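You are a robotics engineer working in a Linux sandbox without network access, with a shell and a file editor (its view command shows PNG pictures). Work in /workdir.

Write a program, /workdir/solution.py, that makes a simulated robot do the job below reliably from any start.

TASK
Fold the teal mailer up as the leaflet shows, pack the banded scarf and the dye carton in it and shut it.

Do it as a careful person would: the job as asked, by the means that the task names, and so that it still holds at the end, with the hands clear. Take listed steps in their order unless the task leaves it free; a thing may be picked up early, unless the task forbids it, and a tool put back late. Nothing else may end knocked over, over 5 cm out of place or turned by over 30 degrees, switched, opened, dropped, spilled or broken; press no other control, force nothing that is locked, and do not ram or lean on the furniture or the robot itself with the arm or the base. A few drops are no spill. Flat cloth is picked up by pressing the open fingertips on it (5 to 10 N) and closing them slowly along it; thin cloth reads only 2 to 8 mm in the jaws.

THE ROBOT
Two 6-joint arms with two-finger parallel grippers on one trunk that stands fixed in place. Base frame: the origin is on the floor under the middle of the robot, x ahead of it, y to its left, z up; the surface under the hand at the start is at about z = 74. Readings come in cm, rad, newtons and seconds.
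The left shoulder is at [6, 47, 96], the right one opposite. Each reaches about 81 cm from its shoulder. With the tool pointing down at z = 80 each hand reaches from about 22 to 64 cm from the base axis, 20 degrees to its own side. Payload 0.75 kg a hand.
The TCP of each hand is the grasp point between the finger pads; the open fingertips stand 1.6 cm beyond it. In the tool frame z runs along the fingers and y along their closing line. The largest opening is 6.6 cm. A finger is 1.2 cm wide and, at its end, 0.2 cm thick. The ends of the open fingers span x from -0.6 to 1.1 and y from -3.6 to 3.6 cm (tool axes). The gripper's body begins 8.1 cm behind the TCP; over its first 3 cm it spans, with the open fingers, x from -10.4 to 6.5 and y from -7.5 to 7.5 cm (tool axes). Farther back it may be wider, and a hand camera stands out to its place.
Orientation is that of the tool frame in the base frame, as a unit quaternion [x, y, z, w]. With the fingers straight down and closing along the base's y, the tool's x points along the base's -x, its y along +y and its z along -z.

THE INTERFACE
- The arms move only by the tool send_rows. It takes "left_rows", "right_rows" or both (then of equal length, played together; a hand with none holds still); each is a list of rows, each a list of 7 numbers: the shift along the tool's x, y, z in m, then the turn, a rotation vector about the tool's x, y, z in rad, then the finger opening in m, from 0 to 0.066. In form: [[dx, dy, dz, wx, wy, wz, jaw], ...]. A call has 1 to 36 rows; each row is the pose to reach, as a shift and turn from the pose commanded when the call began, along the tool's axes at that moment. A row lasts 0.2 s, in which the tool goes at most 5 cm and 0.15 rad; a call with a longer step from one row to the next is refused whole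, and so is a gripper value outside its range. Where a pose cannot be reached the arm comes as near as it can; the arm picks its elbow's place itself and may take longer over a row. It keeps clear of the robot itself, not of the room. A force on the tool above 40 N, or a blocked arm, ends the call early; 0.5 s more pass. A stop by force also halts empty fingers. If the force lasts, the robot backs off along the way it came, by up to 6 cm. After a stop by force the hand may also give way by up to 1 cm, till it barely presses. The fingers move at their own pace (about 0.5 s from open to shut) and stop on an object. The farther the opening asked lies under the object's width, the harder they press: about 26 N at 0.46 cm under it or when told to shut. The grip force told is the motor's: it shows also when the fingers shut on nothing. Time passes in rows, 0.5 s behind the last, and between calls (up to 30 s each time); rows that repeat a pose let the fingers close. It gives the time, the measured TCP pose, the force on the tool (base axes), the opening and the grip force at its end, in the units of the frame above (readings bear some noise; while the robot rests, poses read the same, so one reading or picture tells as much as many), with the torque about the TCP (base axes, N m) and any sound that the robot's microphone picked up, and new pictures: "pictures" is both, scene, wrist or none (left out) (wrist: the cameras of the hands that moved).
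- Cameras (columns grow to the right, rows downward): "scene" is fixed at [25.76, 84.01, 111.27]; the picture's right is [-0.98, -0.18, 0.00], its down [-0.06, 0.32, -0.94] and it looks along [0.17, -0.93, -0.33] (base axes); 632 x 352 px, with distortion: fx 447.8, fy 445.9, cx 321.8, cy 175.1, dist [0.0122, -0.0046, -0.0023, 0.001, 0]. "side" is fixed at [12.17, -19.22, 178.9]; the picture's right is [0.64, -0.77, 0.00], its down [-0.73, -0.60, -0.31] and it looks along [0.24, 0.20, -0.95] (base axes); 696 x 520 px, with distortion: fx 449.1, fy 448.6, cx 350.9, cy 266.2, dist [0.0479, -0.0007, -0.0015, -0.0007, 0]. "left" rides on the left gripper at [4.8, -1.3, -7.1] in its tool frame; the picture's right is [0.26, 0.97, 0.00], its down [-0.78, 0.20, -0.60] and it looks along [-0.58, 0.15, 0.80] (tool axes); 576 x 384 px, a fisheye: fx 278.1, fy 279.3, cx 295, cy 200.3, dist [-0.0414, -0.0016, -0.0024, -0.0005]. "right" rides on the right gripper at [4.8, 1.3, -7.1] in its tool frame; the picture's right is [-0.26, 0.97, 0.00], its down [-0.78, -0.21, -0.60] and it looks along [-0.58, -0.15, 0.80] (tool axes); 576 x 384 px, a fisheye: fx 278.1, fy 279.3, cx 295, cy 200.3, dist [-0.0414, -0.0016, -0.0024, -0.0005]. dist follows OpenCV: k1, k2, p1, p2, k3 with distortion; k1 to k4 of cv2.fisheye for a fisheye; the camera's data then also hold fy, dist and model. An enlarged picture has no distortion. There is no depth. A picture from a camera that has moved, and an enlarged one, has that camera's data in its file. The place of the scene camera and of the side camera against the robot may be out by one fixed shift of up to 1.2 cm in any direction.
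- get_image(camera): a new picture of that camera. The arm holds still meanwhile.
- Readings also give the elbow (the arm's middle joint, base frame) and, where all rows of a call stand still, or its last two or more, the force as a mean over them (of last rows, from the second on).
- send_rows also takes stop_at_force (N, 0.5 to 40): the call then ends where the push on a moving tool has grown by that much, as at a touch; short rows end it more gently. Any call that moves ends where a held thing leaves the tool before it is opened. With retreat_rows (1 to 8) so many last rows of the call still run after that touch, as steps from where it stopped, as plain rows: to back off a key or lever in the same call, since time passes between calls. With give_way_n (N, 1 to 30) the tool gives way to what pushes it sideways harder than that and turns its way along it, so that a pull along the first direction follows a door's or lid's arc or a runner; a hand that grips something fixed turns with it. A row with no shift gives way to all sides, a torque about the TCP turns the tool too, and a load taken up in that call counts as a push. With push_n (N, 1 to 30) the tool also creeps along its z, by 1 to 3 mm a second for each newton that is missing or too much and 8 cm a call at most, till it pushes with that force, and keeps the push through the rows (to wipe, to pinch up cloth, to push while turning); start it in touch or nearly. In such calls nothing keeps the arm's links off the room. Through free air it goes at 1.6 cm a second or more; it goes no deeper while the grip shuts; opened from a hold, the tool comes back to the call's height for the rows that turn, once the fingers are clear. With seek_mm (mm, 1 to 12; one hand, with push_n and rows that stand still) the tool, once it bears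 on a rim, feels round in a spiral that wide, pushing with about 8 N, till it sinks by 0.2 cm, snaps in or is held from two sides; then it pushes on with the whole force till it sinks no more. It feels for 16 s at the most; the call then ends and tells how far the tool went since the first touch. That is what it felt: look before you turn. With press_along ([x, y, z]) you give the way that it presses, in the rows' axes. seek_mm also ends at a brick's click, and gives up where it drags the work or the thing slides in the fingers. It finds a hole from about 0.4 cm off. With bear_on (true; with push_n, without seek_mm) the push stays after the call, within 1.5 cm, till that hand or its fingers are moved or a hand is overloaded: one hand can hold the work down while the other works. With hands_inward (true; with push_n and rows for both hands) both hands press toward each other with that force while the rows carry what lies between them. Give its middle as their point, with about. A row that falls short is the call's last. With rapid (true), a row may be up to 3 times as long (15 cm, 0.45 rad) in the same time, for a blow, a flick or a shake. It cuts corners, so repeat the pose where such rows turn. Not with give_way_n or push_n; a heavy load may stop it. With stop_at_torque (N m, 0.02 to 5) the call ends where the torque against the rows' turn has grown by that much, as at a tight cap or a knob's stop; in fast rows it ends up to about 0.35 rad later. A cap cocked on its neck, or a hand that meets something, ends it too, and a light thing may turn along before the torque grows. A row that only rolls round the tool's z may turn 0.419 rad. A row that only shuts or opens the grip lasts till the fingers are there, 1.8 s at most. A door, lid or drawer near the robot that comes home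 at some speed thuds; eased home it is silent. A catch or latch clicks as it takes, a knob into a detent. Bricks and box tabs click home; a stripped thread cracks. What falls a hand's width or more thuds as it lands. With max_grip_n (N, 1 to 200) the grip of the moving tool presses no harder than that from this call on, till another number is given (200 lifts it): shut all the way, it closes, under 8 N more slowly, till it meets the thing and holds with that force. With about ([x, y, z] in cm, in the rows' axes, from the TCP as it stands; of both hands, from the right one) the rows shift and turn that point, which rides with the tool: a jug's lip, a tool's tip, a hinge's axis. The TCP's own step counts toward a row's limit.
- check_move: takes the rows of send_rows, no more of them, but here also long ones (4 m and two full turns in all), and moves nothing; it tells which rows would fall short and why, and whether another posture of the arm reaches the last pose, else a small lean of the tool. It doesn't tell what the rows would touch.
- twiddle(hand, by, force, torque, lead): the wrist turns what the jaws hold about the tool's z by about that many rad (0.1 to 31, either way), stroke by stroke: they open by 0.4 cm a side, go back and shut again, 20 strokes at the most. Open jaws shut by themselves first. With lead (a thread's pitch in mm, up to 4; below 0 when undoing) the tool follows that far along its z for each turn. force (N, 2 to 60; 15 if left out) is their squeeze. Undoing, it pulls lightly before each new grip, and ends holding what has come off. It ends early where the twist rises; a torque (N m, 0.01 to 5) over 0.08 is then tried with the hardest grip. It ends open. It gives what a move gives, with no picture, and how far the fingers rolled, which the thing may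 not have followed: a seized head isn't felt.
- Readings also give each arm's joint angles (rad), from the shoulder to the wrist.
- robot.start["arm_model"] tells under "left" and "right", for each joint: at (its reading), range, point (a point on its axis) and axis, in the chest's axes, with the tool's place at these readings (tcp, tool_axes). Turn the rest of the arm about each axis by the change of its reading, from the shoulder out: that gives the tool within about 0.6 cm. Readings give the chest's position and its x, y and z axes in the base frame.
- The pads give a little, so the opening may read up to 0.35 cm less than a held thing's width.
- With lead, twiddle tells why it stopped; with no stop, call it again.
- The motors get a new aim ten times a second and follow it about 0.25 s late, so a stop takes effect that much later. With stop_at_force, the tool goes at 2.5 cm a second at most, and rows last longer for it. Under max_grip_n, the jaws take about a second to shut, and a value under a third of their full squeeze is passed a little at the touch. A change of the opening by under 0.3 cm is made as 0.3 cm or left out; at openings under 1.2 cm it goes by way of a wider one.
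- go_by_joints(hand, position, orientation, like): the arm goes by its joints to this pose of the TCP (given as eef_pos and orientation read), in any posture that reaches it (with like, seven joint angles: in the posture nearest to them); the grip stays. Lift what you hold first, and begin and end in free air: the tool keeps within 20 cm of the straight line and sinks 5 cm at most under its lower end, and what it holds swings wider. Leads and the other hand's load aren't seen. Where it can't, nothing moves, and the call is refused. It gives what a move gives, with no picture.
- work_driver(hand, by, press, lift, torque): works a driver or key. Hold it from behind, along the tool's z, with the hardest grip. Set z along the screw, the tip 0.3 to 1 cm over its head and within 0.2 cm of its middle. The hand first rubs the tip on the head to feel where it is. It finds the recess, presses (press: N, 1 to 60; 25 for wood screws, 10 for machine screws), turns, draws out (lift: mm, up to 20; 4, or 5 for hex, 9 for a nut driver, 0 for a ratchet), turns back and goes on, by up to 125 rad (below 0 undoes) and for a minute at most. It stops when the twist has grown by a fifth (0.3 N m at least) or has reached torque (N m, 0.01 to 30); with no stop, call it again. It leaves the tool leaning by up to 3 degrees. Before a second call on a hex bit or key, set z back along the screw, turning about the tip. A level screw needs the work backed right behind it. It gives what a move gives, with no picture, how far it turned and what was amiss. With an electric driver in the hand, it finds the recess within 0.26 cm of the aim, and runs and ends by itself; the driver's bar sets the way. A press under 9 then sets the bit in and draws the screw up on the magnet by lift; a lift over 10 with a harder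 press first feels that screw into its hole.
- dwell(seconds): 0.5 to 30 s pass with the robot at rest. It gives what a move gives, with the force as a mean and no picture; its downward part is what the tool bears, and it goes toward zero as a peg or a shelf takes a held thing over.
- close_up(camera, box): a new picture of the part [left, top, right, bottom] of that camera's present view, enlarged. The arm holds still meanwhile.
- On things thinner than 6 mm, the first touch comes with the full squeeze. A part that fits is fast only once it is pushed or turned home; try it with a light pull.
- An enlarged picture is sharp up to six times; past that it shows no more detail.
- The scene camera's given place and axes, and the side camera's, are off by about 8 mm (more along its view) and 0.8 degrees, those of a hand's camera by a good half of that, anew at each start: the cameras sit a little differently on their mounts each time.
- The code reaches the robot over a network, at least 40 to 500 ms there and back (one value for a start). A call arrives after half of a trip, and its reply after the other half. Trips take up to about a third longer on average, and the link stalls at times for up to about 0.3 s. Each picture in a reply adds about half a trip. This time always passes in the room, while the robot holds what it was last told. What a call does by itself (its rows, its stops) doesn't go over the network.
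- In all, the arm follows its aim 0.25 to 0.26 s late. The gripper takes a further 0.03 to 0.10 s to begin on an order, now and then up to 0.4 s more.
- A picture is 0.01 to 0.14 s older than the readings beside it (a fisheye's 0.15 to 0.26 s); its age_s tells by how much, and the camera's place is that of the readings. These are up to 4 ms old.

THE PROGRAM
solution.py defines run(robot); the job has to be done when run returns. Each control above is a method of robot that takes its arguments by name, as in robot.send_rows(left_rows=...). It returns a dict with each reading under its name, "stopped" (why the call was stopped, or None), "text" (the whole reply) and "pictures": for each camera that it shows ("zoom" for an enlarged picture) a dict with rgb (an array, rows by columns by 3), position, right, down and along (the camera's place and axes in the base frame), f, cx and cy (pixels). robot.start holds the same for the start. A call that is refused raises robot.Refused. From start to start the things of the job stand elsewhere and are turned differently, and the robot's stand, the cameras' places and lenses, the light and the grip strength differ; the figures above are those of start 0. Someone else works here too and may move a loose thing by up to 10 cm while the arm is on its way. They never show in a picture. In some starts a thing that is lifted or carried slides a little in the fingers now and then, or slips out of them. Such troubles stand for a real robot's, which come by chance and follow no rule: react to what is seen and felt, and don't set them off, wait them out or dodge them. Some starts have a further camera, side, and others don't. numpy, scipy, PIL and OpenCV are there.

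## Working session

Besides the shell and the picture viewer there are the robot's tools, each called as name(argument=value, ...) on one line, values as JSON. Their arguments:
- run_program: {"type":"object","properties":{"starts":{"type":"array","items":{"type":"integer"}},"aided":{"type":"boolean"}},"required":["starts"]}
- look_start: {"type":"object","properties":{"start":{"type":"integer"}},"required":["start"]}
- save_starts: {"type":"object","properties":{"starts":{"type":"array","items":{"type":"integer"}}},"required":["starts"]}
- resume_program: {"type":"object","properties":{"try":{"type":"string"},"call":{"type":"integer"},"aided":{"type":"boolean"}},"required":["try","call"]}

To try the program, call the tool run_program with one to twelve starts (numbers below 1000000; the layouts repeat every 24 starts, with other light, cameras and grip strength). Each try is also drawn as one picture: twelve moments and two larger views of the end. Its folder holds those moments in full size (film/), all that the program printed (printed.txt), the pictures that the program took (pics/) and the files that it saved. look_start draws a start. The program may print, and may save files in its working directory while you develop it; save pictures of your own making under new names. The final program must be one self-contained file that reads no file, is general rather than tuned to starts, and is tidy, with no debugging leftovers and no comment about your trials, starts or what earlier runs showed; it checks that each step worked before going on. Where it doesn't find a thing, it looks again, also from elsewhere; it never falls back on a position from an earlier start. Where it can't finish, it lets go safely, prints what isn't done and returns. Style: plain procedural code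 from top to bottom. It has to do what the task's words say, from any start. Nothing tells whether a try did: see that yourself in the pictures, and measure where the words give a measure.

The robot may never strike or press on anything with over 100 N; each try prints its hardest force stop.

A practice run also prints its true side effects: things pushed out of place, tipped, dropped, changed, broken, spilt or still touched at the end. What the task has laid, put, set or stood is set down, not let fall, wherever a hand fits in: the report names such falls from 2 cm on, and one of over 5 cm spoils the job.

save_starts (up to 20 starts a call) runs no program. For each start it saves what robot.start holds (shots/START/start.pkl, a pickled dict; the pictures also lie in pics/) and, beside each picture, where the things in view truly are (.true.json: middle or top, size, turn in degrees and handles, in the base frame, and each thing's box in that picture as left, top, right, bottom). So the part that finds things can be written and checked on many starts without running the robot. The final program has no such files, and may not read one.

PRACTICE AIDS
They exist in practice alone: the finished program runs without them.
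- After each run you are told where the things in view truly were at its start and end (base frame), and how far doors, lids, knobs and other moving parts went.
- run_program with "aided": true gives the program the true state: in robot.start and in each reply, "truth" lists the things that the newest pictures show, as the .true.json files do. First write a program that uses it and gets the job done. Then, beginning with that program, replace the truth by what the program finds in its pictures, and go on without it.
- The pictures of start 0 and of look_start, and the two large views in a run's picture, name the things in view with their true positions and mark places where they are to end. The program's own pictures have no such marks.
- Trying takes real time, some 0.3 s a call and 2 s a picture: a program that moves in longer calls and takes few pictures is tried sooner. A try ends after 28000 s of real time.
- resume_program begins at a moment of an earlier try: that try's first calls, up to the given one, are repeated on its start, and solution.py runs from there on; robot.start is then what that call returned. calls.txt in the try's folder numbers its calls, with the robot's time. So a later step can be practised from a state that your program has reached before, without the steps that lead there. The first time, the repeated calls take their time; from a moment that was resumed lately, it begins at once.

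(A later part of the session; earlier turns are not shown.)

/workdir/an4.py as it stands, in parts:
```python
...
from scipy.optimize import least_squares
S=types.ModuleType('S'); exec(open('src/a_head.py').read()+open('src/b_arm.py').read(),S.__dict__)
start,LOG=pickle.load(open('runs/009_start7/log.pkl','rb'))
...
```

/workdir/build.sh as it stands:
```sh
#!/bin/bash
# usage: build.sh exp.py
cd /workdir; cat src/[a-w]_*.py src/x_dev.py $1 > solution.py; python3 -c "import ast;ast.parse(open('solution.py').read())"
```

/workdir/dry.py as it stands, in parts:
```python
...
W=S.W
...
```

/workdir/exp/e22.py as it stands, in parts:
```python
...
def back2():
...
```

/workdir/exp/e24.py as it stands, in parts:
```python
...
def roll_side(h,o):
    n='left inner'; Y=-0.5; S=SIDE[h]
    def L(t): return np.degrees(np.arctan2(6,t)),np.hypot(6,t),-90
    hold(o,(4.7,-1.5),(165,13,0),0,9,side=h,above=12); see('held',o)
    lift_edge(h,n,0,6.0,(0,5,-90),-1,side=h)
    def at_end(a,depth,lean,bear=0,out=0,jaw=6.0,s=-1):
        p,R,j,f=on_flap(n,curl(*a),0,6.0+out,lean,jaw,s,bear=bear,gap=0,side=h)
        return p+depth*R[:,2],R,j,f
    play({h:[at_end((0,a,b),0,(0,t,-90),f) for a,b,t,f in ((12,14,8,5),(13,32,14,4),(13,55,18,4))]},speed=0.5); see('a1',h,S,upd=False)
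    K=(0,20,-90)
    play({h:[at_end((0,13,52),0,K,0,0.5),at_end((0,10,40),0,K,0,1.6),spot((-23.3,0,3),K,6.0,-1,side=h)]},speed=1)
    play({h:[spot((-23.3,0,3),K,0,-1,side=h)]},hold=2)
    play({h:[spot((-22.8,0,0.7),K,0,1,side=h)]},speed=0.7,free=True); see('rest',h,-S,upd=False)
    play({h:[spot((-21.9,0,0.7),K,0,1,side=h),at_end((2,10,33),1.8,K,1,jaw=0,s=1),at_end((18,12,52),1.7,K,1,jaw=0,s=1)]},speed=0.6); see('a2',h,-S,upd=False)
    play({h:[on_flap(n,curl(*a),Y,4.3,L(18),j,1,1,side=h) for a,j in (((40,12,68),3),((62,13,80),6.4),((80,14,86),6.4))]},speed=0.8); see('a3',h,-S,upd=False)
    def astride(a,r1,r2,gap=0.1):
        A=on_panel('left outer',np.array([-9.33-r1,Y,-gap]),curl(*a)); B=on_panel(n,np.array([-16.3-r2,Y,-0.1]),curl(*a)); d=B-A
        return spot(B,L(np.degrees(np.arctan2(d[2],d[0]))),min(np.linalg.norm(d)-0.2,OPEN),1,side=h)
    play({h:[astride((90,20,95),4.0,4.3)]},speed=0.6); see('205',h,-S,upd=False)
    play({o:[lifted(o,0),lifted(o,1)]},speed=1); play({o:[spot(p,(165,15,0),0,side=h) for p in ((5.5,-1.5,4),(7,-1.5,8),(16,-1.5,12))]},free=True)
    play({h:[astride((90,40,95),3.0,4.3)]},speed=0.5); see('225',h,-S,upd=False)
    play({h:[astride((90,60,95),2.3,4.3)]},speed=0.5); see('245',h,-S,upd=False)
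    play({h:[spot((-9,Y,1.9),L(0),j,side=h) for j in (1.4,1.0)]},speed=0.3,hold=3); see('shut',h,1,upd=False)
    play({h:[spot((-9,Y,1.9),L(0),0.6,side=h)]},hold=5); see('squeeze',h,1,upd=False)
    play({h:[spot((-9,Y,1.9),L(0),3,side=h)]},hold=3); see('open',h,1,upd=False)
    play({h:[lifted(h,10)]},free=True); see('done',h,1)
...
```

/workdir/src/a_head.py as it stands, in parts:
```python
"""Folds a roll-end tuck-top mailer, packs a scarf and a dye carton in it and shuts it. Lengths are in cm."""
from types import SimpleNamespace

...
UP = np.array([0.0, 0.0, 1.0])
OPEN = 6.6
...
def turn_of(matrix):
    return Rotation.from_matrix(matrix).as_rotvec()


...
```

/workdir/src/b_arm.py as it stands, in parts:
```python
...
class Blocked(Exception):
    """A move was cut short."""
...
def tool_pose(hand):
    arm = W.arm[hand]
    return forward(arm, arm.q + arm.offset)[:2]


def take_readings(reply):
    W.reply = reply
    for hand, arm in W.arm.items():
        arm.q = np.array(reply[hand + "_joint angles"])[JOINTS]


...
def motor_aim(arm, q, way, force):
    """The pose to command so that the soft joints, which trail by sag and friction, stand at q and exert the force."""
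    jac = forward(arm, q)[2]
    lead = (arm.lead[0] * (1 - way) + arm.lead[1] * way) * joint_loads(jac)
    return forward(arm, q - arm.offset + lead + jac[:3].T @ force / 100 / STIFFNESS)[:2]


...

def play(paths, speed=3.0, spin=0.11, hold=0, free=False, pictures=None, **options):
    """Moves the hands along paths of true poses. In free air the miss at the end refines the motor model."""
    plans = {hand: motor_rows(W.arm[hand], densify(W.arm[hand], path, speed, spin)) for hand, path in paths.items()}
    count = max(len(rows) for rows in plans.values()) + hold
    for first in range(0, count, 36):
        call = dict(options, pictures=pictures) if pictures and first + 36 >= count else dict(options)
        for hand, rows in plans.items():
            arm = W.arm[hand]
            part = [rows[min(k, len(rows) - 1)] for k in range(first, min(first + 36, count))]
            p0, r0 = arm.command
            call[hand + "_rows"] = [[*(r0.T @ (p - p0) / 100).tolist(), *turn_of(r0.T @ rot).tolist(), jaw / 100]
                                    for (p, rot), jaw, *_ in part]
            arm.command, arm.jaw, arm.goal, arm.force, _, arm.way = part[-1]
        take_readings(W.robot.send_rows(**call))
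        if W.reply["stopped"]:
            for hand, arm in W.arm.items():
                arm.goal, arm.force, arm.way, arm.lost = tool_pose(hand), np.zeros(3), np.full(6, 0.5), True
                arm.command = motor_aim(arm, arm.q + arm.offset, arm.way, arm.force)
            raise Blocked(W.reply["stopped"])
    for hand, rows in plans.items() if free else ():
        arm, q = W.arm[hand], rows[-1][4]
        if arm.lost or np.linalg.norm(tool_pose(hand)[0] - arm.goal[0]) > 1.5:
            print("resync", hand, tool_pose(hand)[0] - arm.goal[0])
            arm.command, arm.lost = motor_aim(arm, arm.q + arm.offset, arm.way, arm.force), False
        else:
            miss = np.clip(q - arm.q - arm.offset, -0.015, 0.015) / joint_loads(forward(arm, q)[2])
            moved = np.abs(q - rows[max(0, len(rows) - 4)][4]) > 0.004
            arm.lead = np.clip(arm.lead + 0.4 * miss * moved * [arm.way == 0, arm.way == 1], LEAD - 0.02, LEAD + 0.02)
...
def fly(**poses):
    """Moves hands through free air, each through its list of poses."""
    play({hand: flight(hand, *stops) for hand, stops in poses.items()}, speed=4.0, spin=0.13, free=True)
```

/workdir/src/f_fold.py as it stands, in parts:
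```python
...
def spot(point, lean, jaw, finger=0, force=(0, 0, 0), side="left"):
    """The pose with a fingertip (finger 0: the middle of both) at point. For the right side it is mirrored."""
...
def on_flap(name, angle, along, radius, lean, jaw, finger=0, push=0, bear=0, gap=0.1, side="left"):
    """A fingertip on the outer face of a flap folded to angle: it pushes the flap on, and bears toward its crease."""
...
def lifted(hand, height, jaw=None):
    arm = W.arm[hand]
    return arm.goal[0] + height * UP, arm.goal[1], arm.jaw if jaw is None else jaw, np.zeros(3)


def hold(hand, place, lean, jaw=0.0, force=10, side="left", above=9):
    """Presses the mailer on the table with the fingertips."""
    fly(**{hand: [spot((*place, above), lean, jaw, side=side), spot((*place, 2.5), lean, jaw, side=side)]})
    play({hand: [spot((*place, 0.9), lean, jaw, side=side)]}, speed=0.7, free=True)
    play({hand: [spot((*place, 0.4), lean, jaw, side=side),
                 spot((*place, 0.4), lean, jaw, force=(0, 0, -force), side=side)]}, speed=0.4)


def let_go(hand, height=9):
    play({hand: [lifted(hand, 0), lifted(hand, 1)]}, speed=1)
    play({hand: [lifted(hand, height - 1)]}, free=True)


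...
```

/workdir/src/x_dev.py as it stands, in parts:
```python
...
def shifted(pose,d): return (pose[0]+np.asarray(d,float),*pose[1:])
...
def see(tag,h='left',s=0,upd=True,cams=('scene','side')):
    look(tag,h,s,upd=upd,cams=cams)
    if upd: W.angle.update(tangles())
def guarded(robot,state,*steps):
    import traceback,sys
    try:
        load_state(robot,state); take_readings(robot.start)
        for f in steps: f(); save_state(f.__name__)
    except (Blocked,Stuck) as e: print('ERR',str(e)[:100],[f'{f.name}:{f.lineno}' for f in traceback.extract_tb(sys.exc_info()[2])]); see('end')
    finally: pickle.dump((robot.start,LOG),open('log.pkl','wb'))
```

```bash
cd /workdir; python3 - <<'E'
s=open('src/b_arm.py').read()
a=s.index("    count = max(len(rows)"); b=s.index("    for hand, rows in plans.items() if free")
s=s[:a]+'''    count, first = max(len(rows) for rows in plans.values()) + hold, 0
    while first < count:
        last = min(first + 36, count)
        call = dict(options, pictures=pictures) if pictures and last == count else dict(options)
        for hand, rows in plans.items():
            arm = W.arm[hand]
            part = [rows[min(k, len(rows) - 1)] for k in range(first, last)]
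            p0, r0 = arm.command
            call[hand + "_rows"] = [[*(r0.T @ (p - p0) / 100).tolist(), *turn_of(r0.T @ rot).tolist(), jaw / 100]
                                    for (p, rot), jaw, *_ in part]
            arm.command, arm.jaw, arm.goal, arm.force, _, arm.way = part[-1]
        take_readings(W.robot.send_rows(**call))
        stop = W.reply["stopped"]
        if stop and "left the tool" in stop and not carrying:
            last = first + max(1, int(re.search(r"row (\\d+)", stop)[1]) - 1)
            for hand in plans:
                arm = W.arm[hand]
                arm.command = motor_aim(arm, arm.q + arm.offset, np.full(6, 0.5), np.zeros(3))
        elif stop:
            for hand, arm in W.arm.items():
                arm.goal, arm.force, arm.way, arm.lost = tool_pose(hand), np.zeros(3), np.full(6, 0.5), True
                arm.command = motor_aim(arm, arm.q + arm.offset, arm.way, arm.force)
            raise Blocked(stop)
        first = last
'''+s[b:]
s=s.replace("free=False, pictures=None,","free=False, pictures=None, carrying=False,")
open('src/b_arm.py','w').write(s)
s=open('src/a_head.py').read().replace("from types","import re\nfrom types"); open('src/a_head.py','w').write(s)
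s=open('exp/e24.py').read()
a=s.index("    play({h:[astride((90,20,95)"); b=s.index("    play({h:[spot((-9,Y,1.9),L(0),0.6")
s=s[:a]+"""    play({h:[astride((89,20,95),4.0,4.3),astride((89,40,95),3.0,4.3)]},speed=0.5); see('225',h,-S,upd=False)
    play({o:[lifted(o,0),lifted(o,1)]},speed=1); play({o:[spot(p,(165,15,0),0,side=h) for p in ((5.5,-1.5,4),(7,-1.5,8),(16,-1.5,12))]},free=True)
    play({h:[astride((89,60,95),2.3,4.3)]},speed=0.5); see('245',h,-S,upd=False)
    play({h:[spot((-9,Y,1.9),L(0),j,side=h) for j in (1.4,1.0)]},speed=0.3,hold=3); see('shut',h,1,upd=False)
"""+s[b:]
s=s[:s.index('def run')]
s=s.replace("; see('held',o)","").replace("; see('a1',h,S,upd=False)","").replace("; see('a2',h,-S,upd=False)","")
s+='''EAR={'back':[(-25,4.6,(5,49,90)),(15,4.5,(5,50,90)),(45,4.5,(5,50,90)),(80,4.5,(8,51,95)),(120,4.4,(12,52,100)),(145,4.3,(14,53,103)),(163,4.3,(14,54,105))],
     'front':[(-25,4.6,(0,45,110)),(15,4.5,(0,45,110)),(45,4.5,(0,45,110)),(80,4.5,(0,45,110)),(120,4.4,(0,46,118)),(145,4.3,(-10,50,120)),(163,4.3,(-14,52,120))]}
def fold_ear(h,wall):
    n=f'left {wall} ear'; P=EAR[wall]; Y=7.6 if wall=='back' else -7.6
    def at_(a,r,L,push=0,w=84): return on_flap(n,{n:a,wall:w},Y,r,L,0,push=push,gap=0.2,side=h)
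    out=at_(-14,7.5,P[0][2])
    fly(**{h:[spot((-18,Y*0.6,8),P[0][2],0,side=h),shifted(out,1.5*UP),out]})
    play({h:[at_(*P[0])]},speed=1,free=True)
    play({h:[at_(*p,1) for p in P[1:4]]+[at_(*p,1,88) for p in P[4:]]},speed=1,hold=10); see('e',h,upd=False)
    play({h:[at_(*p,0,90) for p in P[5:2:-1]]+[spot((-13,Y*0.2,5),P[2][2],0,side=h),spot((-16,0,9),P[2][2],0,side=h)]},speed=1.5); W.angle[n.replace('left',h)]=90; see('e',h)
def lears(): fold_ear('left','back'); fold_ear('left','front')
def rears():
    let_go('right',12)
    hold('left',(18,0),(-150,27,30),OPEN,9,side='right')
    fold_ear('right','back'); fold_ear('right','front')
def run(robot): guarded(robot,'/workdir/runs/038_start7/back2.state',lears,rears,rside)
'''
open('exp/e25.py','w').write(s)
E
./build.sh exp/e25.py; python3 dry.py
```

```text
guarded:644 lears:685 fold_ear:681 :: l cam/bench 1.6
guarded:644 lears:685 fold_ear:682 :: l cam/bench 1.7, l f-/lfe 0.1
guarded:644 rears:689 fold_ear:682 :: r f+/rbe 0.0
guarded:644 rears:689 fold_ear:682 :: r f+/rfe -0.1
guarded:644 rside:674 roll_side:651 hold:482 :: l f+/lfe 0.1
bite 3
guarded:644 rside:674 roll_side:659 :: r q6 -167.3
guarded:644 rside:674 roll_side:660 :: r q6 -169.4
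guarded:644 rside:674 roll_side:661 :: r q6 -168.6
time 126
```

resume_program(try="038_start7", call=104, aided=true)

```text
start 7: the program ran to its end; ended at 322 s after 77 calls; force stops 0; side effects: none; picture: runs/045_start7/film.png
truly, at the start (base frame, cm): teal mailer middle [35.8, 9.8, 74.1], turned -86.0 degrees; banded scarf middle [40.0, -25.9, 75.8], turned 88.0 degrees; teal mailer inside top [36.2, 9.9, 74.3], turned -86.0 degrees; dye carton middle [49.9, -26.9, 75.8], turned 79.0 degrees; teal mailer left outer wall middle [34.9, 22.3, 74.1], turned to -0.0 degrees (shut 90.0, open 0.0); teal mailer left back ear middle [43.6, 21.9, 74.1], turned to 0.0 degrees (shut 90.0, open 0.0); teal mailer back wall middle [44.6, 10.5, 74.1], turned to -0.0 degrees (shut 90.0, open 0.0); teal mailer left wall top middle [34.6, 25.8, 74.1], turned to 0.0 degrees (shut 90.0, open 0.0); teal mailer left front ear middle [26.3, 20.6, 74.1], turned to -0.0 degrees (shut 90.0, open 0.0); teal mailer front wall middle [27.1, 9.2, 74.1], turned to 0.0 degrees (shut 90.0, open 0.0); teal mailer left inner wall middle [34.4, 29.2, 74.1], turned to 0.0 degrees (shut 90.0, open 0.0); teal mailer left lid wing middle [52.5, 21.6, 74.1], turned to 0.0 degrees (shut 90.0, open 0.0); teal mailer lid middle [53.2, 11.1, 74.1], turned to -0.0 degrees (shut 90.0, open 0.0); goods board middle [45.0, -26.4, 74.4], turned 84.0 degrees; teal mailer right back ear middle [45.3, -1.0, 74.1], turned to 0.0 degrees (shut 90.0, open 0.0); teal mailer right outer wall middle [36.7, -2.6, 74.1], turned to -0.0 degrees (shut 90.0, open 0.0)
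truly, at the end (base frame, cm): teal mailer middle [36.1, 9.7, 74.1], turned -86.0 degrees; banded scarf middle [40.0, -25.9, 75.8], turned 88.0 degrees; teal mailer inside top [36.5, 9.7, 74.3], turned -86.0 degrees; dye carton middle [49.9, -26.9, 75.8], turned 79.0 degrees; teal mailer right inner wall middle [36.9, -1.9, 82.4], turned to 67.4 degrees (shut 90.0, open 0.0); teal mailer right wall top middle [37.0, -3.4, 79.6], turned to 1.5 degrees (shut 90.0, open 0.0); teal mailer right lid wing middle [44.9, -0.2, 85.7], turned to -0.0 degrees (shut 90.0, open 0.0); teal mailer right front ear middle [32.5, 0.7, 77.8], turned to 95.9 degrees (shut 90.0, open 0.0); teal mailer right outer wall middle [36.8, -1.4, 76.7], turned to 54.8 degrees (shut 90.0, open 0.0); teal mailer right back ear middle [40.5, 1.1, 77.6], turned to 91.5 degrees (shut 90.0, open 0.0); teal mailer left lid wing middle [43.5, 20.8, 85.7], turned to -0.7 degrees (shut 90.0, open 0.0); teal mailer left front ear middle [31.2, 19.1, 77.7], turned to 73.9 degrees (shut 90.0, open 0.0); teal mailer lid middle [44.2, 10.3, 85.7], turned to 0.4 degrees (shut 90.0, open 0.0); teal mailer left wall top middle [35.0, 25.7, 74.2], turned to -0.9 degrees (shut 90.0, open 0.0); teal mailer left inner wall middle [34.7, 29.1, 74.2], turned to 0.8 degrees (shut 90.0, open 0.0); teal mailer left back ear middle [39.3, 19.0, 77.6], turned to 89.5 degrees (shut 90.0, open 0.0)
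truly, parts that move: teal mailer left outer wall turns from 90 (shut) to 0 (open) degrees: -0 at the start, -0 to 0.2 on the way, 0.2 at the end; teal mailer left back ear turns from 90 (shut) to 0 (open) degrees: 0 at the start, -2 to 160.5 on the way, 89.5 at the end; teal mailer back wall turns from 90 (shut) to 0 (open) degrees: -0 at the start, -0 to 81.9 on the way, 78.2 at the end; teal mailer left wall top turns from 90 (shut) to 0 (open) degrees: 0 at the start, -0.9 to 1.1 on the way, -0.9 at the end; teal mailer left front ear turns from 90 (shut) to 0 (open) degrees: -0 at the start, -1.3 to 165.4 on the way, 73.9 at the end; teal mailer front wall turns from 90 (shut) to 0 (open) degrees: 0 at the start, 0 to 83 on the way, 73.1 at the end; teal mailer left inner wall turns from 90 (shut) to 0 (open) degrees: 0 at the start, 0 to 1.1 on the way, 0.8 at the end; teal mailer left lid wing turns from 90 (shut) to 0 (open) degrees: 0 at the start, -0.8 to 0 on the way, -0.7 at the end
  TEXT taken
[192] e gf 26.0 l:tip [-4.8  4.4  2.3] F [-3. -7.  6.] g 0.0 back=71 front=83 lbe=160 rbe=-5 rfe=-3 | M [0. 0.] yaw 0  
[196] e gf 25.5 l:tip [-16.   -0.    8.8] F [ 3.  7. -8.] g 0.0 back=71 front=83 lbe=90 rbe=-5 rfe=-3 | M [0. 0.] yaw 0  
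[206] e gf 25.5 l:tip [-4.9 -4.3  2.1] F [-3. -5.  4.] g 0.0 back=71 front=74 lbe=90 lfe=165 rbe=-5 rfe=-3 | M [0. 0.] yaw 0  
[210] e gf 25.9 l:tip [-15.9  -0.    9. ] F [ 0. -2. -7.] g 0.0 back=71 front=74 lbe=90 lfe=93 rbe=-5 rfe=-3 | M [0. 0.] yaw 0  
STATE lears clock 209.8
[232] e gf 26.1 r:tip [4.8 4.4 2.5] F [ 6. -9.  6.] g 0.0 back=71 front=74 lbe=90 lfe=93 rbe=163 rfe=-3 | M [0.1 0.1] yaw -1  
[236] e gf 25.8 r:tip [15.8  0.2  9.3] F [-7.  9. -6.] g 0.0 back=71 front=74 lbe=90 lfe=93 rbe=92 rfe=-3 | M [0.1 0.1] yaw -1  
[246] e gf 25.6 r:tip [ 4.7 -4.8  2. ] F [ 7. -6.  4.] g 0.0 back=71 front=74 lbe=90 lfe=93 rbe=91 rfe=171 | M [0. 0.] yaw -0  
[250] e gf 25.7 r:tip [15.8  0.2  9. ] F [-8. 10. -7.] g 0.0 back=71 front=74 lbe=90 lfe=93 rbe=91 rfe=96 | M [0. 0.] yaw -0  
STATE rears clock 250.0
bite 5.6
[285] rest gf 26.4 r:tip [22.8 -0.2  0.6] F [ 5. -7.  4.] g 0.0 back=71 front=74 lbe=90 lfe=74 rfe=96 ri=22 | M [0.1 0.1] yaw -0  
[293] a3 gf 0.1 r:tip [ 6.2 -0.8  6.8] F [13. -9.  4.] g 6.42 back=71 front=74 lbe=90 lfe=74 rbe=91 rfe=96 ri=96 ro=76 rt=12 | M [0.  0.2] yaw 1  
[296] 225 gf 19.7 r:tip [ 4.9 -0.6  5.9] F [11. -9. 17.] g 4.09 back=80 front=74 lbe=90 lfe=74 rbe=138 rfe=115 ri=104 ro=96 rt=2 | M [0.  0.2] yaw 1  
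[301] 245 gf 31.6 r:tip [ 4.8 -0.6  5.9] F [ 12. -12.  20.] g 3.91 back=80 front=73 lfe=74 rbe=134 rfe=115 ri=107 ro=96 | M [-0.1  0.3] yaw 1  
[309] shut gf 33.1 r:tip [ 8.8 -0.5  5.6] F [  8. -10.  25.] g 3.63 back=79 front=73 lfe=74 rbe=127 rfe=114 ri=111 ro=96 rt=-4 | M [-0.1  0.3] yaw 1  
[316] squeeze gf 33.4 r:tip [ 8.8 -0.4  5.7] F [ 6. -7. 28.] g 3.44 back=78 front=73 lfe=74 rbe=118 rfe=108 ri=114 ro=95 rt=-4 | M [-0.1  0.3] yaw 1  
[318] open gf 14.7 r:tip [ 8.9 -0.4  5.6] F [ 11. -12.  23.] g 3.44 back=78 front=73 lfe=74 rbe=116 rfe=105 ri=111 ro=94 | M [-0.1  0.3] yaw 1  
[321] done gf 0.1 r:tip [10.4 -1.  11.8] F [ 3. -3. -7.] g 3.01 back=78 front=73 lbe=90 lfe=74 rbe=92 rfe=96 ri=67 ro=55 | M [ 0.2 -0.1] yaw -0  
STATE rside clock 321.1
```

```bash
cd /workdir; ls; ls exp src; cat build.sh; wc -l src/*.py exp/e25.py exp/e22.py plan.py dry.py; ls runs | tail -5; ls runs/045_start7 runs/045_start7/pics | head -100
```

```text
an1.py
an10.py
an11.py
an12.py
an2.py
an3.py
an4.py
an5.py
an6.py
an7.py
an8.py
an9.py
build.sh
cal20.pkl
chk.py
d1.py
d2.py
dry.py
exp
fing.py
geo0.py
kin.py
last.sh
lib0.py
map0.py
model.py
mos.py
outl.py
p1.py
p2.py
p3.py
pics
plan.py
poses.pkl
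rect0.py
runs
shots
solution.py
src
st0.py
start0
summ.py
truth0.pkl
exp:
e1.py
e10.py
e11.py
e12.py
e13.py
e14.py
e15.py
e16.py
e17.py
e18.py
e19.py
e2.py
e20.py
e21.py
e22.py
e23.py
e24.py
e25.py
e3.py
e4.py
e5.py
e6.py
e7.py
e8.py
e9.py

src:
a_head.py
b_arm.py
c_model.py
d_cal.py
f_fold.py
x_dev.py
#!/bin/bash
# usage: build.sh exp.py
cd /workdir; cat src/[a-w]_*.py src/x_dev.py $1 > solution.py; python3 -c "import ast;ast.parse(open('solution.py').read())"
   75 src/a_head.py
  180 src/b_arm.py
   93 src/c_model.py
   98 src/d_cal.py
   73 src/f_fold.py
  127 src/x_dev.py
   44 exp/e25.py
   64 exp/e22.py
   94 plan.py
   49 dry.py
  897 total
041_start7
042_start7
043_start7
044_start7
045_start7
runs/045_start7:
calls.txt
film
film.png
lears.state
log.pkl
pics
printed.txt
rears.state
rside.state
solution.py

runs/045_start7/pics:
136_side.json
136_side.png
141_scene.json
141_scene.png
142_side.json
142_side.png
144_scene.json
144_scene.png
145_side.json
145_side.png
149_scene.json
149_scene.png
150_side.json
150_side.png
152_scene.json
152_scene.png
153_side.json
153_side.png
163_scene.json
163_scene.png
164_side.json
164_side.png
166_scene.json
166_scene.png
167_side.json
167_side.png
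171_scene.json
171_scene.png
172_side.json
172_side.png
174_scene.json
174_scene.png
175_side.json
175_side.png
192_scene.json
192_scene.png
193_side.json
193_side.png
196_scene.json
196_scene.png
197_side.json
197_side.png
199_scene.json
199_scene.png
200_side.json
200_side.png
204_scene.json
204_scene.png
205_side.json
205_side.png
207_scene.json
207_scene.png
208_side.json
208_side.png
210_scene.json
210_scene.png
211_side.json
211_side.png
213_scene.json
213_scene.png
214_side.json
214_side.png
216_scene.json
216_scene.png
217_side.json
217_side.png
```

```bash
cd /workdir; cat src/a_head.py src/b_arm.py src/c_model.py
```

```text
"""Folds a roll-end tuck-top mailer, packs a scarf and a dye carton in it and shuts it. Lengths are in cm."""
import re
from types import SimpleNamespace

import cv2
import numpy as np
from scipy.ndimage import map_coordinates
from scipy.spatial.transform import Rotation

HANDS = ("left", "right")
SIDE = {"left": -1, "right": 1}
TABLE = 74.0
UP = np.array([0.0, 0.0, 1.0])
OPEN = 6.6

W = SimpleNamespace(robot=None, arm={}, pose=None, angle={}, reply=None)


# ---------------------------------------------------------------- geometry

def unit(v):
    v = np.asarray(v, float)
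    return v / np.linalg.norm(v)


def turn(v):
    """Rotation matrix of a rotation vector."""
    a = np.sqrt(v[0] * v[0] + v[1] * v[1] + v[2] * v[2])
    if a < 1e-12:
        return np.eye(3)
    k = np.array([[0, -v[2], v[1]], [v[2], 0, -v[0]], [-v[1], v[0], 0]]) / a
    return np.eye(3) + np.sin(a) * k + (1 - np.cos(a)) * k @ k


def turn_of(matrix):
    return Rotation.from_matrix(matrix).as_rotvec()


def about(axis, degrees):
    return turn(unit(axis) * np.radians(degrees))


def project(cam, points):
    d = (np.asarray(points) - cam["position"]) @ cam["R"]
    x, y, z = d[..., 0], d[..., 1], d[..., 2]
    k = cam.get("dist", np.zeros(5))
    if cam.get("model") == "fisheye":
        r = np.hypot(x, y) + 1e-9
        t = np.arctan2(r, z)
        t2 = np.minimum(t, 1.6) ** 2
        s = t * (1 + t2 * (k[0] + t2 * (k[1] + t2 * (k[2] + t2 * k[3])))) / r
        u, v = x * s, y * s
    else:
        z = np.maximum(z, 1e-3)
        x, y = x / z, y / z
        r2 = np.minimum(x * x + y * y, 2)
        s = 1 + r2 * (k[0] + r2 * (k[1] + r2 * k[4]))
        u = x * s + 2 * k[2] * x * y + k[3] * (r2 + 2 * x * x)
        v = y * s + k[2] * (r2 + 2 * y * y) + 2 * k[3] * x * y
    return np.stack([cam["cx"] + cam["f"] * u, cam["cy"] + cam.get("fy", cam["f"]) * v], -1)


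def camera_of(picture):
    u, _, vt = np.linalg.svd(np.array([picture["right"], picture["down"], picture["along"]], float).T)
    return dict(picture, R=u @ vt, position=np.array(picture["position"], float))


def nudged(cam, d):
    return dict(cam, position=cam["position"] + d[:3], R=turn(d[3:]) @ cam["R"])


def sample(image, uv):
    return map_coordinates(image, [uv[..., 1], uv[..., 0]], order=1, mode="nearest")


# ---------------------------------------------------------------- the arms

JOINTS = [0, 1, 3, 4, 5, 6]
STIFFNESS = np.array([120.0, 115.0, 170.0, 30.0, 60.0, 8.0])
LEAD = np.array([[-3, -45, -12, -1, -4, -4], [3, -5, 3, 5, 4, 4]]) / 1000


class Stuck(Exception):
    """The job cannot go on."""


class Blocked(Exception):
    """A move was cut short."""


def make_arm(start, hand):
    model = start["arm_model"][hand]
    chest = np.array(start["chest position"], float).round(1)
    axes = np.array(model["axis"])[JOINTS]
    return SimpleNamespace(
        q0=np.array(model["at"])[JOINTS], point=np.array(model["point"])[JOINTS] + chest,
        axis=axes / np.linalg.norm(axes, axis=1)[:, None], range=np.array(model["range"])[JOINTS],
        tcp=np.array(model["tcp"]) + chest, tool=Rotation.from_matrix(np.array(model["tool_axes"]).T).as_matrix(),
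        q=np.array(start[hand + "_joint angles"])[JOINTS], offset=np.zeros(6), lead=LEAD.copy(), way=np.full(6, 0.5),
        force=np.zeros(3), lost=False, jaw=start[hand + "_grip_width"], mount=None, goal=None,
        command=(np.array(start[hand + "_eef_pos"]), Rotation.from_quat(start[hand + "_orientation"]).as_matrix()))


def forward(arm, q):
    """TCP position, tool axes, Jacobian and joint places at the joint angles q."""
    rot, shift, axes, points = np.eye(3), np.zeros(3), [], []
    for i in range(6):
        axes.append(rot @ arm.axis[i])
        points.append(rot @ arm.point[i] + shift)
        step = turn(arm.axis[i] * (q[i] - arm.q0[i]))
        shift = shift + rot @ (arm.point[i] - step @ arm.point[i])
        rot = rot @ step
    p, axes, points = rot @ arm.tcp + shift, np.array(axes), np.array(points)
    return p, rot @ arm.tool, np.vstack([np.cross(axes, p - points).T, axes.T]), points


def inverse(arm, p, rot, q):
    q = np.array(q, float)
    for _ in range(60):
        p1, r1, jac, _ = forward(arm, q)
        miss = np.r_[p - p1, turn_of(rot @ r1.T) * 20]
        if np.linalg.norm(miss) < 2e-3:
            break
        jac[3:] *= 20
        d = np.linalg.solve(jac.T @ jac + 0.05 * np.eye(6), jac.T @ miss)
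        q = np.clip(q + d * min(1, 0.3 / np.abs(d).max()), arm.range[:, 0] + 0.03, arm.range[:, 1] - 0.03)
    return q, np.linalg.norm(miss)


def tool_pose(hand):
    arm = W.arm[hand]
    return forward(arm, arm.q + arm.offset)[:2]


def take_readings(reply):
    W.reply = reply
    for hand, arm in W.arm.items():
        arm.q = np.array(reply[hand + "_joint angles"])[JOINTS]


def densify(arm, path, speed, spin):
    """Rows of (position, axes, jaw, force) from the arm's last goal through the path's poses."""
    rows, (p0, r0), jaw0, f0 = [], arm.goal, arm.jaw, arm.force
    for p, rot, jaw, f in path:
        w = turn_of(rot @ r0.T)
        n = int(np.ceil(max(1, np.linalg.norm(p - p0) / speed, np.linalg.norm(w) / spin, np.linalg.norm(f - f0) / speed / 4)))
        rows += [(p0 + (p - p0) * t, turn(w * t) @ r0, jaw0 + (jaw - jaw0) * t, f0 + (f - f0) * t)
                 for t in np.arange(1, n + 1) / n]
        p0, r0, jaw0, f0 = p, rot, jaw, f
    return rows


def joint_loads(jac):
    """How hard the arm's weight bears on each joint, against a middling reach."""
    return np.array([1, (25 + abs(jac[2, 1])) / 75, (15 + abs(jac[2, 2])) / 45, 1, 1, 1])


def motor_aim(arm, q, way, force):
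    """The pose to command so that the soft joints, which trail by sag and friction, stand at q and exert the force."""
    jac = forward(arm, q)[2]
    lead = (arm.lead[0] * (1 - way) + arm.lead[1] * way) * joint_loads(jac)
    return forward(arm, q - arm.offset + lead + jac[:3].T @ force / 100 / STIFFNESS)[:2]


def motor_rows(arm, rows):
    """For each row to send: the pose to command, the jaw, and the goal, force, joints and joint ways it stands for."""
    last, way = inverse(arm, *arm.goal, arm.q + arm.offset)[0], arm.way
    out, (p0, r0) = [], arm.command
    for p, rot, jaw, force in rows:
        q, miss = inverse(arm, p, rot, last)
        if miss > 0.3:
            raise Stuck("a pose is out of the arm's reach")
        last, way = q, np.clip(way + (q - last) / 0.004, 0, 1)
        p1, r1 = motor_aim(arm, q, way, force)
        w = turn_of(r1 @ r0.T)
        n = int(np.ceil(max(1, np.linalg.norm(p1 - p0) / 4.9, np.linalg.norm(w) / 0.147)))
        out += [((p0 + (p1 - p0) * t, turn(w * t) @ r0), jaw, (p, rot), force, q, way) for t in np.arange(1, n + 1) / n]
        p0, r0 = p1, r1
    return out


def play(paths, speed=3.0, spin=0.11, hold=0, free=False, pictures=None, carrying=False, **options):
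    """Moves the hands along paths of true poses. In free air the miss at the end refines the motor model."""
    plans = {hand: motor_rows(W.arm[hand], densify(W.arm[hand], path, speed, spin)) for hand, path in paths.items()}
    count, first = max(len(rows) for rows in plans.values()) + hold, 0
    while first < count:
        last = min(first + 36, count)
        call = dict(options, pictures=pictures) if pictures and last == count else dict(options)
        for hand, rows in plans.items():
            arm = W.arm[hand]
            part = [rows[min(k, len(rows) - 1)] for k in range(first, last)]
            p0, r0 = arm.command
            call[hand + "_rows"] = [[*(r0.T @ (p - p0) / 100).tolist(), *turn_of(r0.T @ rot).tolist(), jaw / 100]
                                    for (p, rot), jaw, *_ in part]
            arm.command, arm.jaw, arm.goal, arm.force, _, arm.way = part[-1]
        take_readings(W.robot.send_rows(**call))
        stop = W.reply["stopped"]
        if stop and "left the tool" in stop and not carrying:
            last = first + max(1, int(re.search(r"row (\d+)", stop)[1]) - 1)
            for hand in plans:
                arm = W.arm[hand]
                arm.command = motor_aim(arm, arm.q + arm.offset, np.full(6, 0.5), np.zeros(3))
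        elif stop:
            for hand, arm in W.arm.items():
                arm.goal, arm.force, arm.way, arm.lost = tool_pose(hand), np.zeros(3), np.full(6, 0.5), True
                arm.command = motor_aim(arm, arm.q + arm.offset, arm.way, arm.force)
            raise Blocked(stop)
        first = last
    for hand, rows in plans.items() if free else ():
        arm, q = W.arm[hand], rows[-1][4]
        if arm.lost or np.linalg.norm(tool_pose(hand)[0] - arm.goal[0]) > 1.5:
            print("resync", hand, tool_pose(hand)[0] - arm.goal[0])
            arm.command, arm.lost = motor_aim(arm, arm.q + arm.offset, arm.way, arm.force), False
        else:
            miss = np.clip(q - arm.q - arm.offset, -0.015, 0.015) / joint_loads(forward(arm, q)[2])
            moved = np.abs(q - rows[max(0, len(rows) - 4)][4]) > 0.004
            arm.lead = np.clip(arm.lead + 0.4 * miss * moved * [arm.way == 0, arm.way == 1], LEAD - 0.02, LEAD + 0.02)
    return W.reply


def posture(arm, p, rot):
    """Joint angles for a pose, with the elbow up and the wrist bent downward."""
    for twist, roll in ((0, 0), (0, 2), (0, -2), (1.2, -2), (-1.2, 2), (1.2, 1), (-1.2, -1)):
        q, miss = inverse(arm, p, rot, [arm.q[0], 0.2, 1.6, twist, 1.0, roll])
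        if miss < 0.05 and q[4] > 0.1:
            return q
    return None


def flight(hand, *poses):
    """A path through the poses on which the fingertips go straight and the wrist's joints turn evenly."""
    arm, path = W.arm[hand], []
    (p0, r0), jaw0 = arm.goal, arm.jaw
    q = q0 = inverse(arm, p0, r0, arm.q + arm.offset)[0]
    for p1, r1, jaw1, force in poses:
        q1 = posture(arm, p1, r1)
        if q1 is None:
            raise Stuck("a pose is out of the arm's reach")
        steps = int(np.abs(q1 - q0)[3:].max() / 0.3) + 1
        for t in np.arange(1, steps) / steps:
            q = np.r_[q[:3], (q0 + (q1 - q0) * t)[3:]]
            for _ in range(8):
                p, rot, jac, _ = forward(arm, q)
                q[:3] += np.linalg.solve(jac[:3, :3].T @ jac[:3, :3] + 30 * np.eye(3), jac[:3, :3].T @ (p0 + (p1 - p0) * t - p))
            path.append((*forward(arm, q)[:2], jaw0 + (jaw1 - jaw0) * t, np.zeros(3)))
        path.append((p1, r1, jaw1, force))
        p0, q0, q, jaw0 = p1, q1, q1, jaw1
    return path


def fly(**poses):
    """Moves hands through free air, each through its list of poses."""
    play({hand: flight(hand, *stops) for hand, stops in poses.items()}, speed=4.0, spin=0.13, free=True)


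# ---------------------------------------------------------------- the mailer
# Its frame: origin in the middle of the bottom, x to the right side wall, y to the lid.

HALF = 0.15


def mirrored(half):
    return half + [(-x, y) for x, y in half[::-1]]


def make_panels():
    """name: (parent, point on the crease, direction of the crease, outline in the flat blank)"""
    ear = [(9.0, 5.97), (13.76, 5.97), (14.17, 6.4), (14.17, 10.09), (11.68, 11.49), (9.0, 11.66)]
    notch = [(0.0, -10.8), (0.55, -10.94), (0.95, -11.33), (1.1, -11.86)]
    corner = [(7.7, 26.28), (7.55, 27.05), (7.09, 27.78), (6.33, 28.29), (5.62, 28.44)]
    wing = [(8.22, 12.23), (9.02, 12.32), (9.9, 12.68), (10.76, 13.27), (11.76, 14.26), (12.65, 15.39),
            (13.52, 16.78), (13.52, 20.25), (8.22, 22.13)]
    panels = {
        "base": (None, None, None, mirrored([(9.33, -5.65), (9.33, 5.65)])),
        "front": ("base", (0, -5.65), (-1, 0), mirrored(notch + [(9.0, -11.86), (9.0, -5.65)])[:-1]),
        "back": ("base", (0, 5.65), (1, 0), mirrored([(9.0, 5.65), (9.0, 11.96)])),
        "lid": ("back", (0, 11.96), (1, 0), mirrored([(8.22, 11.96), (8.22, 22.86)])),
        "tuck": ("lid", (0, 22.86), (1, 0), mirrored([(7.7, 22.86)] + corner))}
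    for hand, s in SIDE.items():
        for name, parent, x, outline in (
                ("outer", "base", 9.33, [(9.33, -5.75), (15.63, -5.75), (15.63, 5.75), (9.33, 5.75)]),
                ("top", hand + " outer", 15.63, [(15.63, -5.33), (16.3, -5.32), (16.3, 5.32), (15.63, 5.33)]),
                ("inner", hand + " top", 16.3, [(16.3, -5.32), (22.3, -5.03), (22.3, 5.03), (16.3, 5.32)]),
                ("front ear", "front", 9.0, [(x, -y) for x, y in ear[::-1]]),
                ("back ear", "back", 9.0, ear),
                ("wing", "lid", 8.22, wing)):
            panels[hand + " " + name] = (parent, (s * x, 0), (0, -s), [(s * a, b) for a, b in outline][::s])
    return panels


PANELS = make_panels()
SLOTS = [[(x - 0.25, y - 1.2), (x - 0.25, y + 1.2), (x + 0.25, y + 1.2), (x + 0.25, y - 1.2)]
         for x in (-8.65, 8.65) for y in (-2.96, 2.96)]


def mailer_axes(pose=None):
    return about(UP, np.degrees((W.pose if pose is None else pose)[2]))


def in_world(points, pose=None):
    """Base-frame place of points given in the mailer's frame, with z from the table."""
    pose = W.pose if pose is None else pose
    return np.asarray(points, float) @ mailer_axes(pose).T + [pose[0], pose[1], TABLE]


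def in_mailer(points):
    return (np.asarray(points, float) - [W.pose[0], W.pose[1], TABLE]) @ mailer_axes()


def panel_frames(angle):
    """For each panel, the turn and shift that take it from the flat blank to its place at these crease angles."""
    frames = {}
    for name, (parent, point, direction, _) in PANELS.items():
        rot, shift = frames.get(parent, (np.eye(3), np.zeros(3)))
        if parent and angle.get(name, 0):
            step, pivot = about([*direction, 0], angle[name]), np.array([*point, HALF])
            rot, shift = rot @ step, shift + rot @ (pivot - step @ pivot)
        frames[name] = rot, shift
    return frames


def on_panel(name, point, angle):
    rot, shift = panel_frames(angle)[name]
    return rot @ point + shift


def flat_outline():
    """Points on the cut edges of the flat blank's upper face, and the outward normals there."""
    outlines = [np.array(p[3], np.float32) for p in PANELS.values()]
    points, normals = [], []
    for i, outline in enumerate(outlines + [np.array(s) for s in SLOTS]):
        for a, b in zip(outline, np.roll(outline, -1, 0)):
            length = np.linalg.norm(b - a)
            normal = np.array([b[1] - a[1], a[0] - b[0]]) / length
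            for s in np.arange(0.2, length - 0.19, 0.25) if length > 0.6 else []:
                q = a + (b - a) * s / length
                on_tab = abs(q[0]) > 22.2 and 1.6 < abs(q[1]) < 4.3
                beside = tuple(map(float, q + 0.08 * normal))
                joined = i < len(outlines) and any(cv2.pointPolygonTest(o, beside, False) >= 0 for o in outlines)
                if not on_tab and not joined:
                    points.append([*q, 2 * HALF])
                    normals.append([*normal, 0])
    return np.array(points), np.array(normals)


FLAT_POINTS, FLAT_NORMALS = flat_outline()
```

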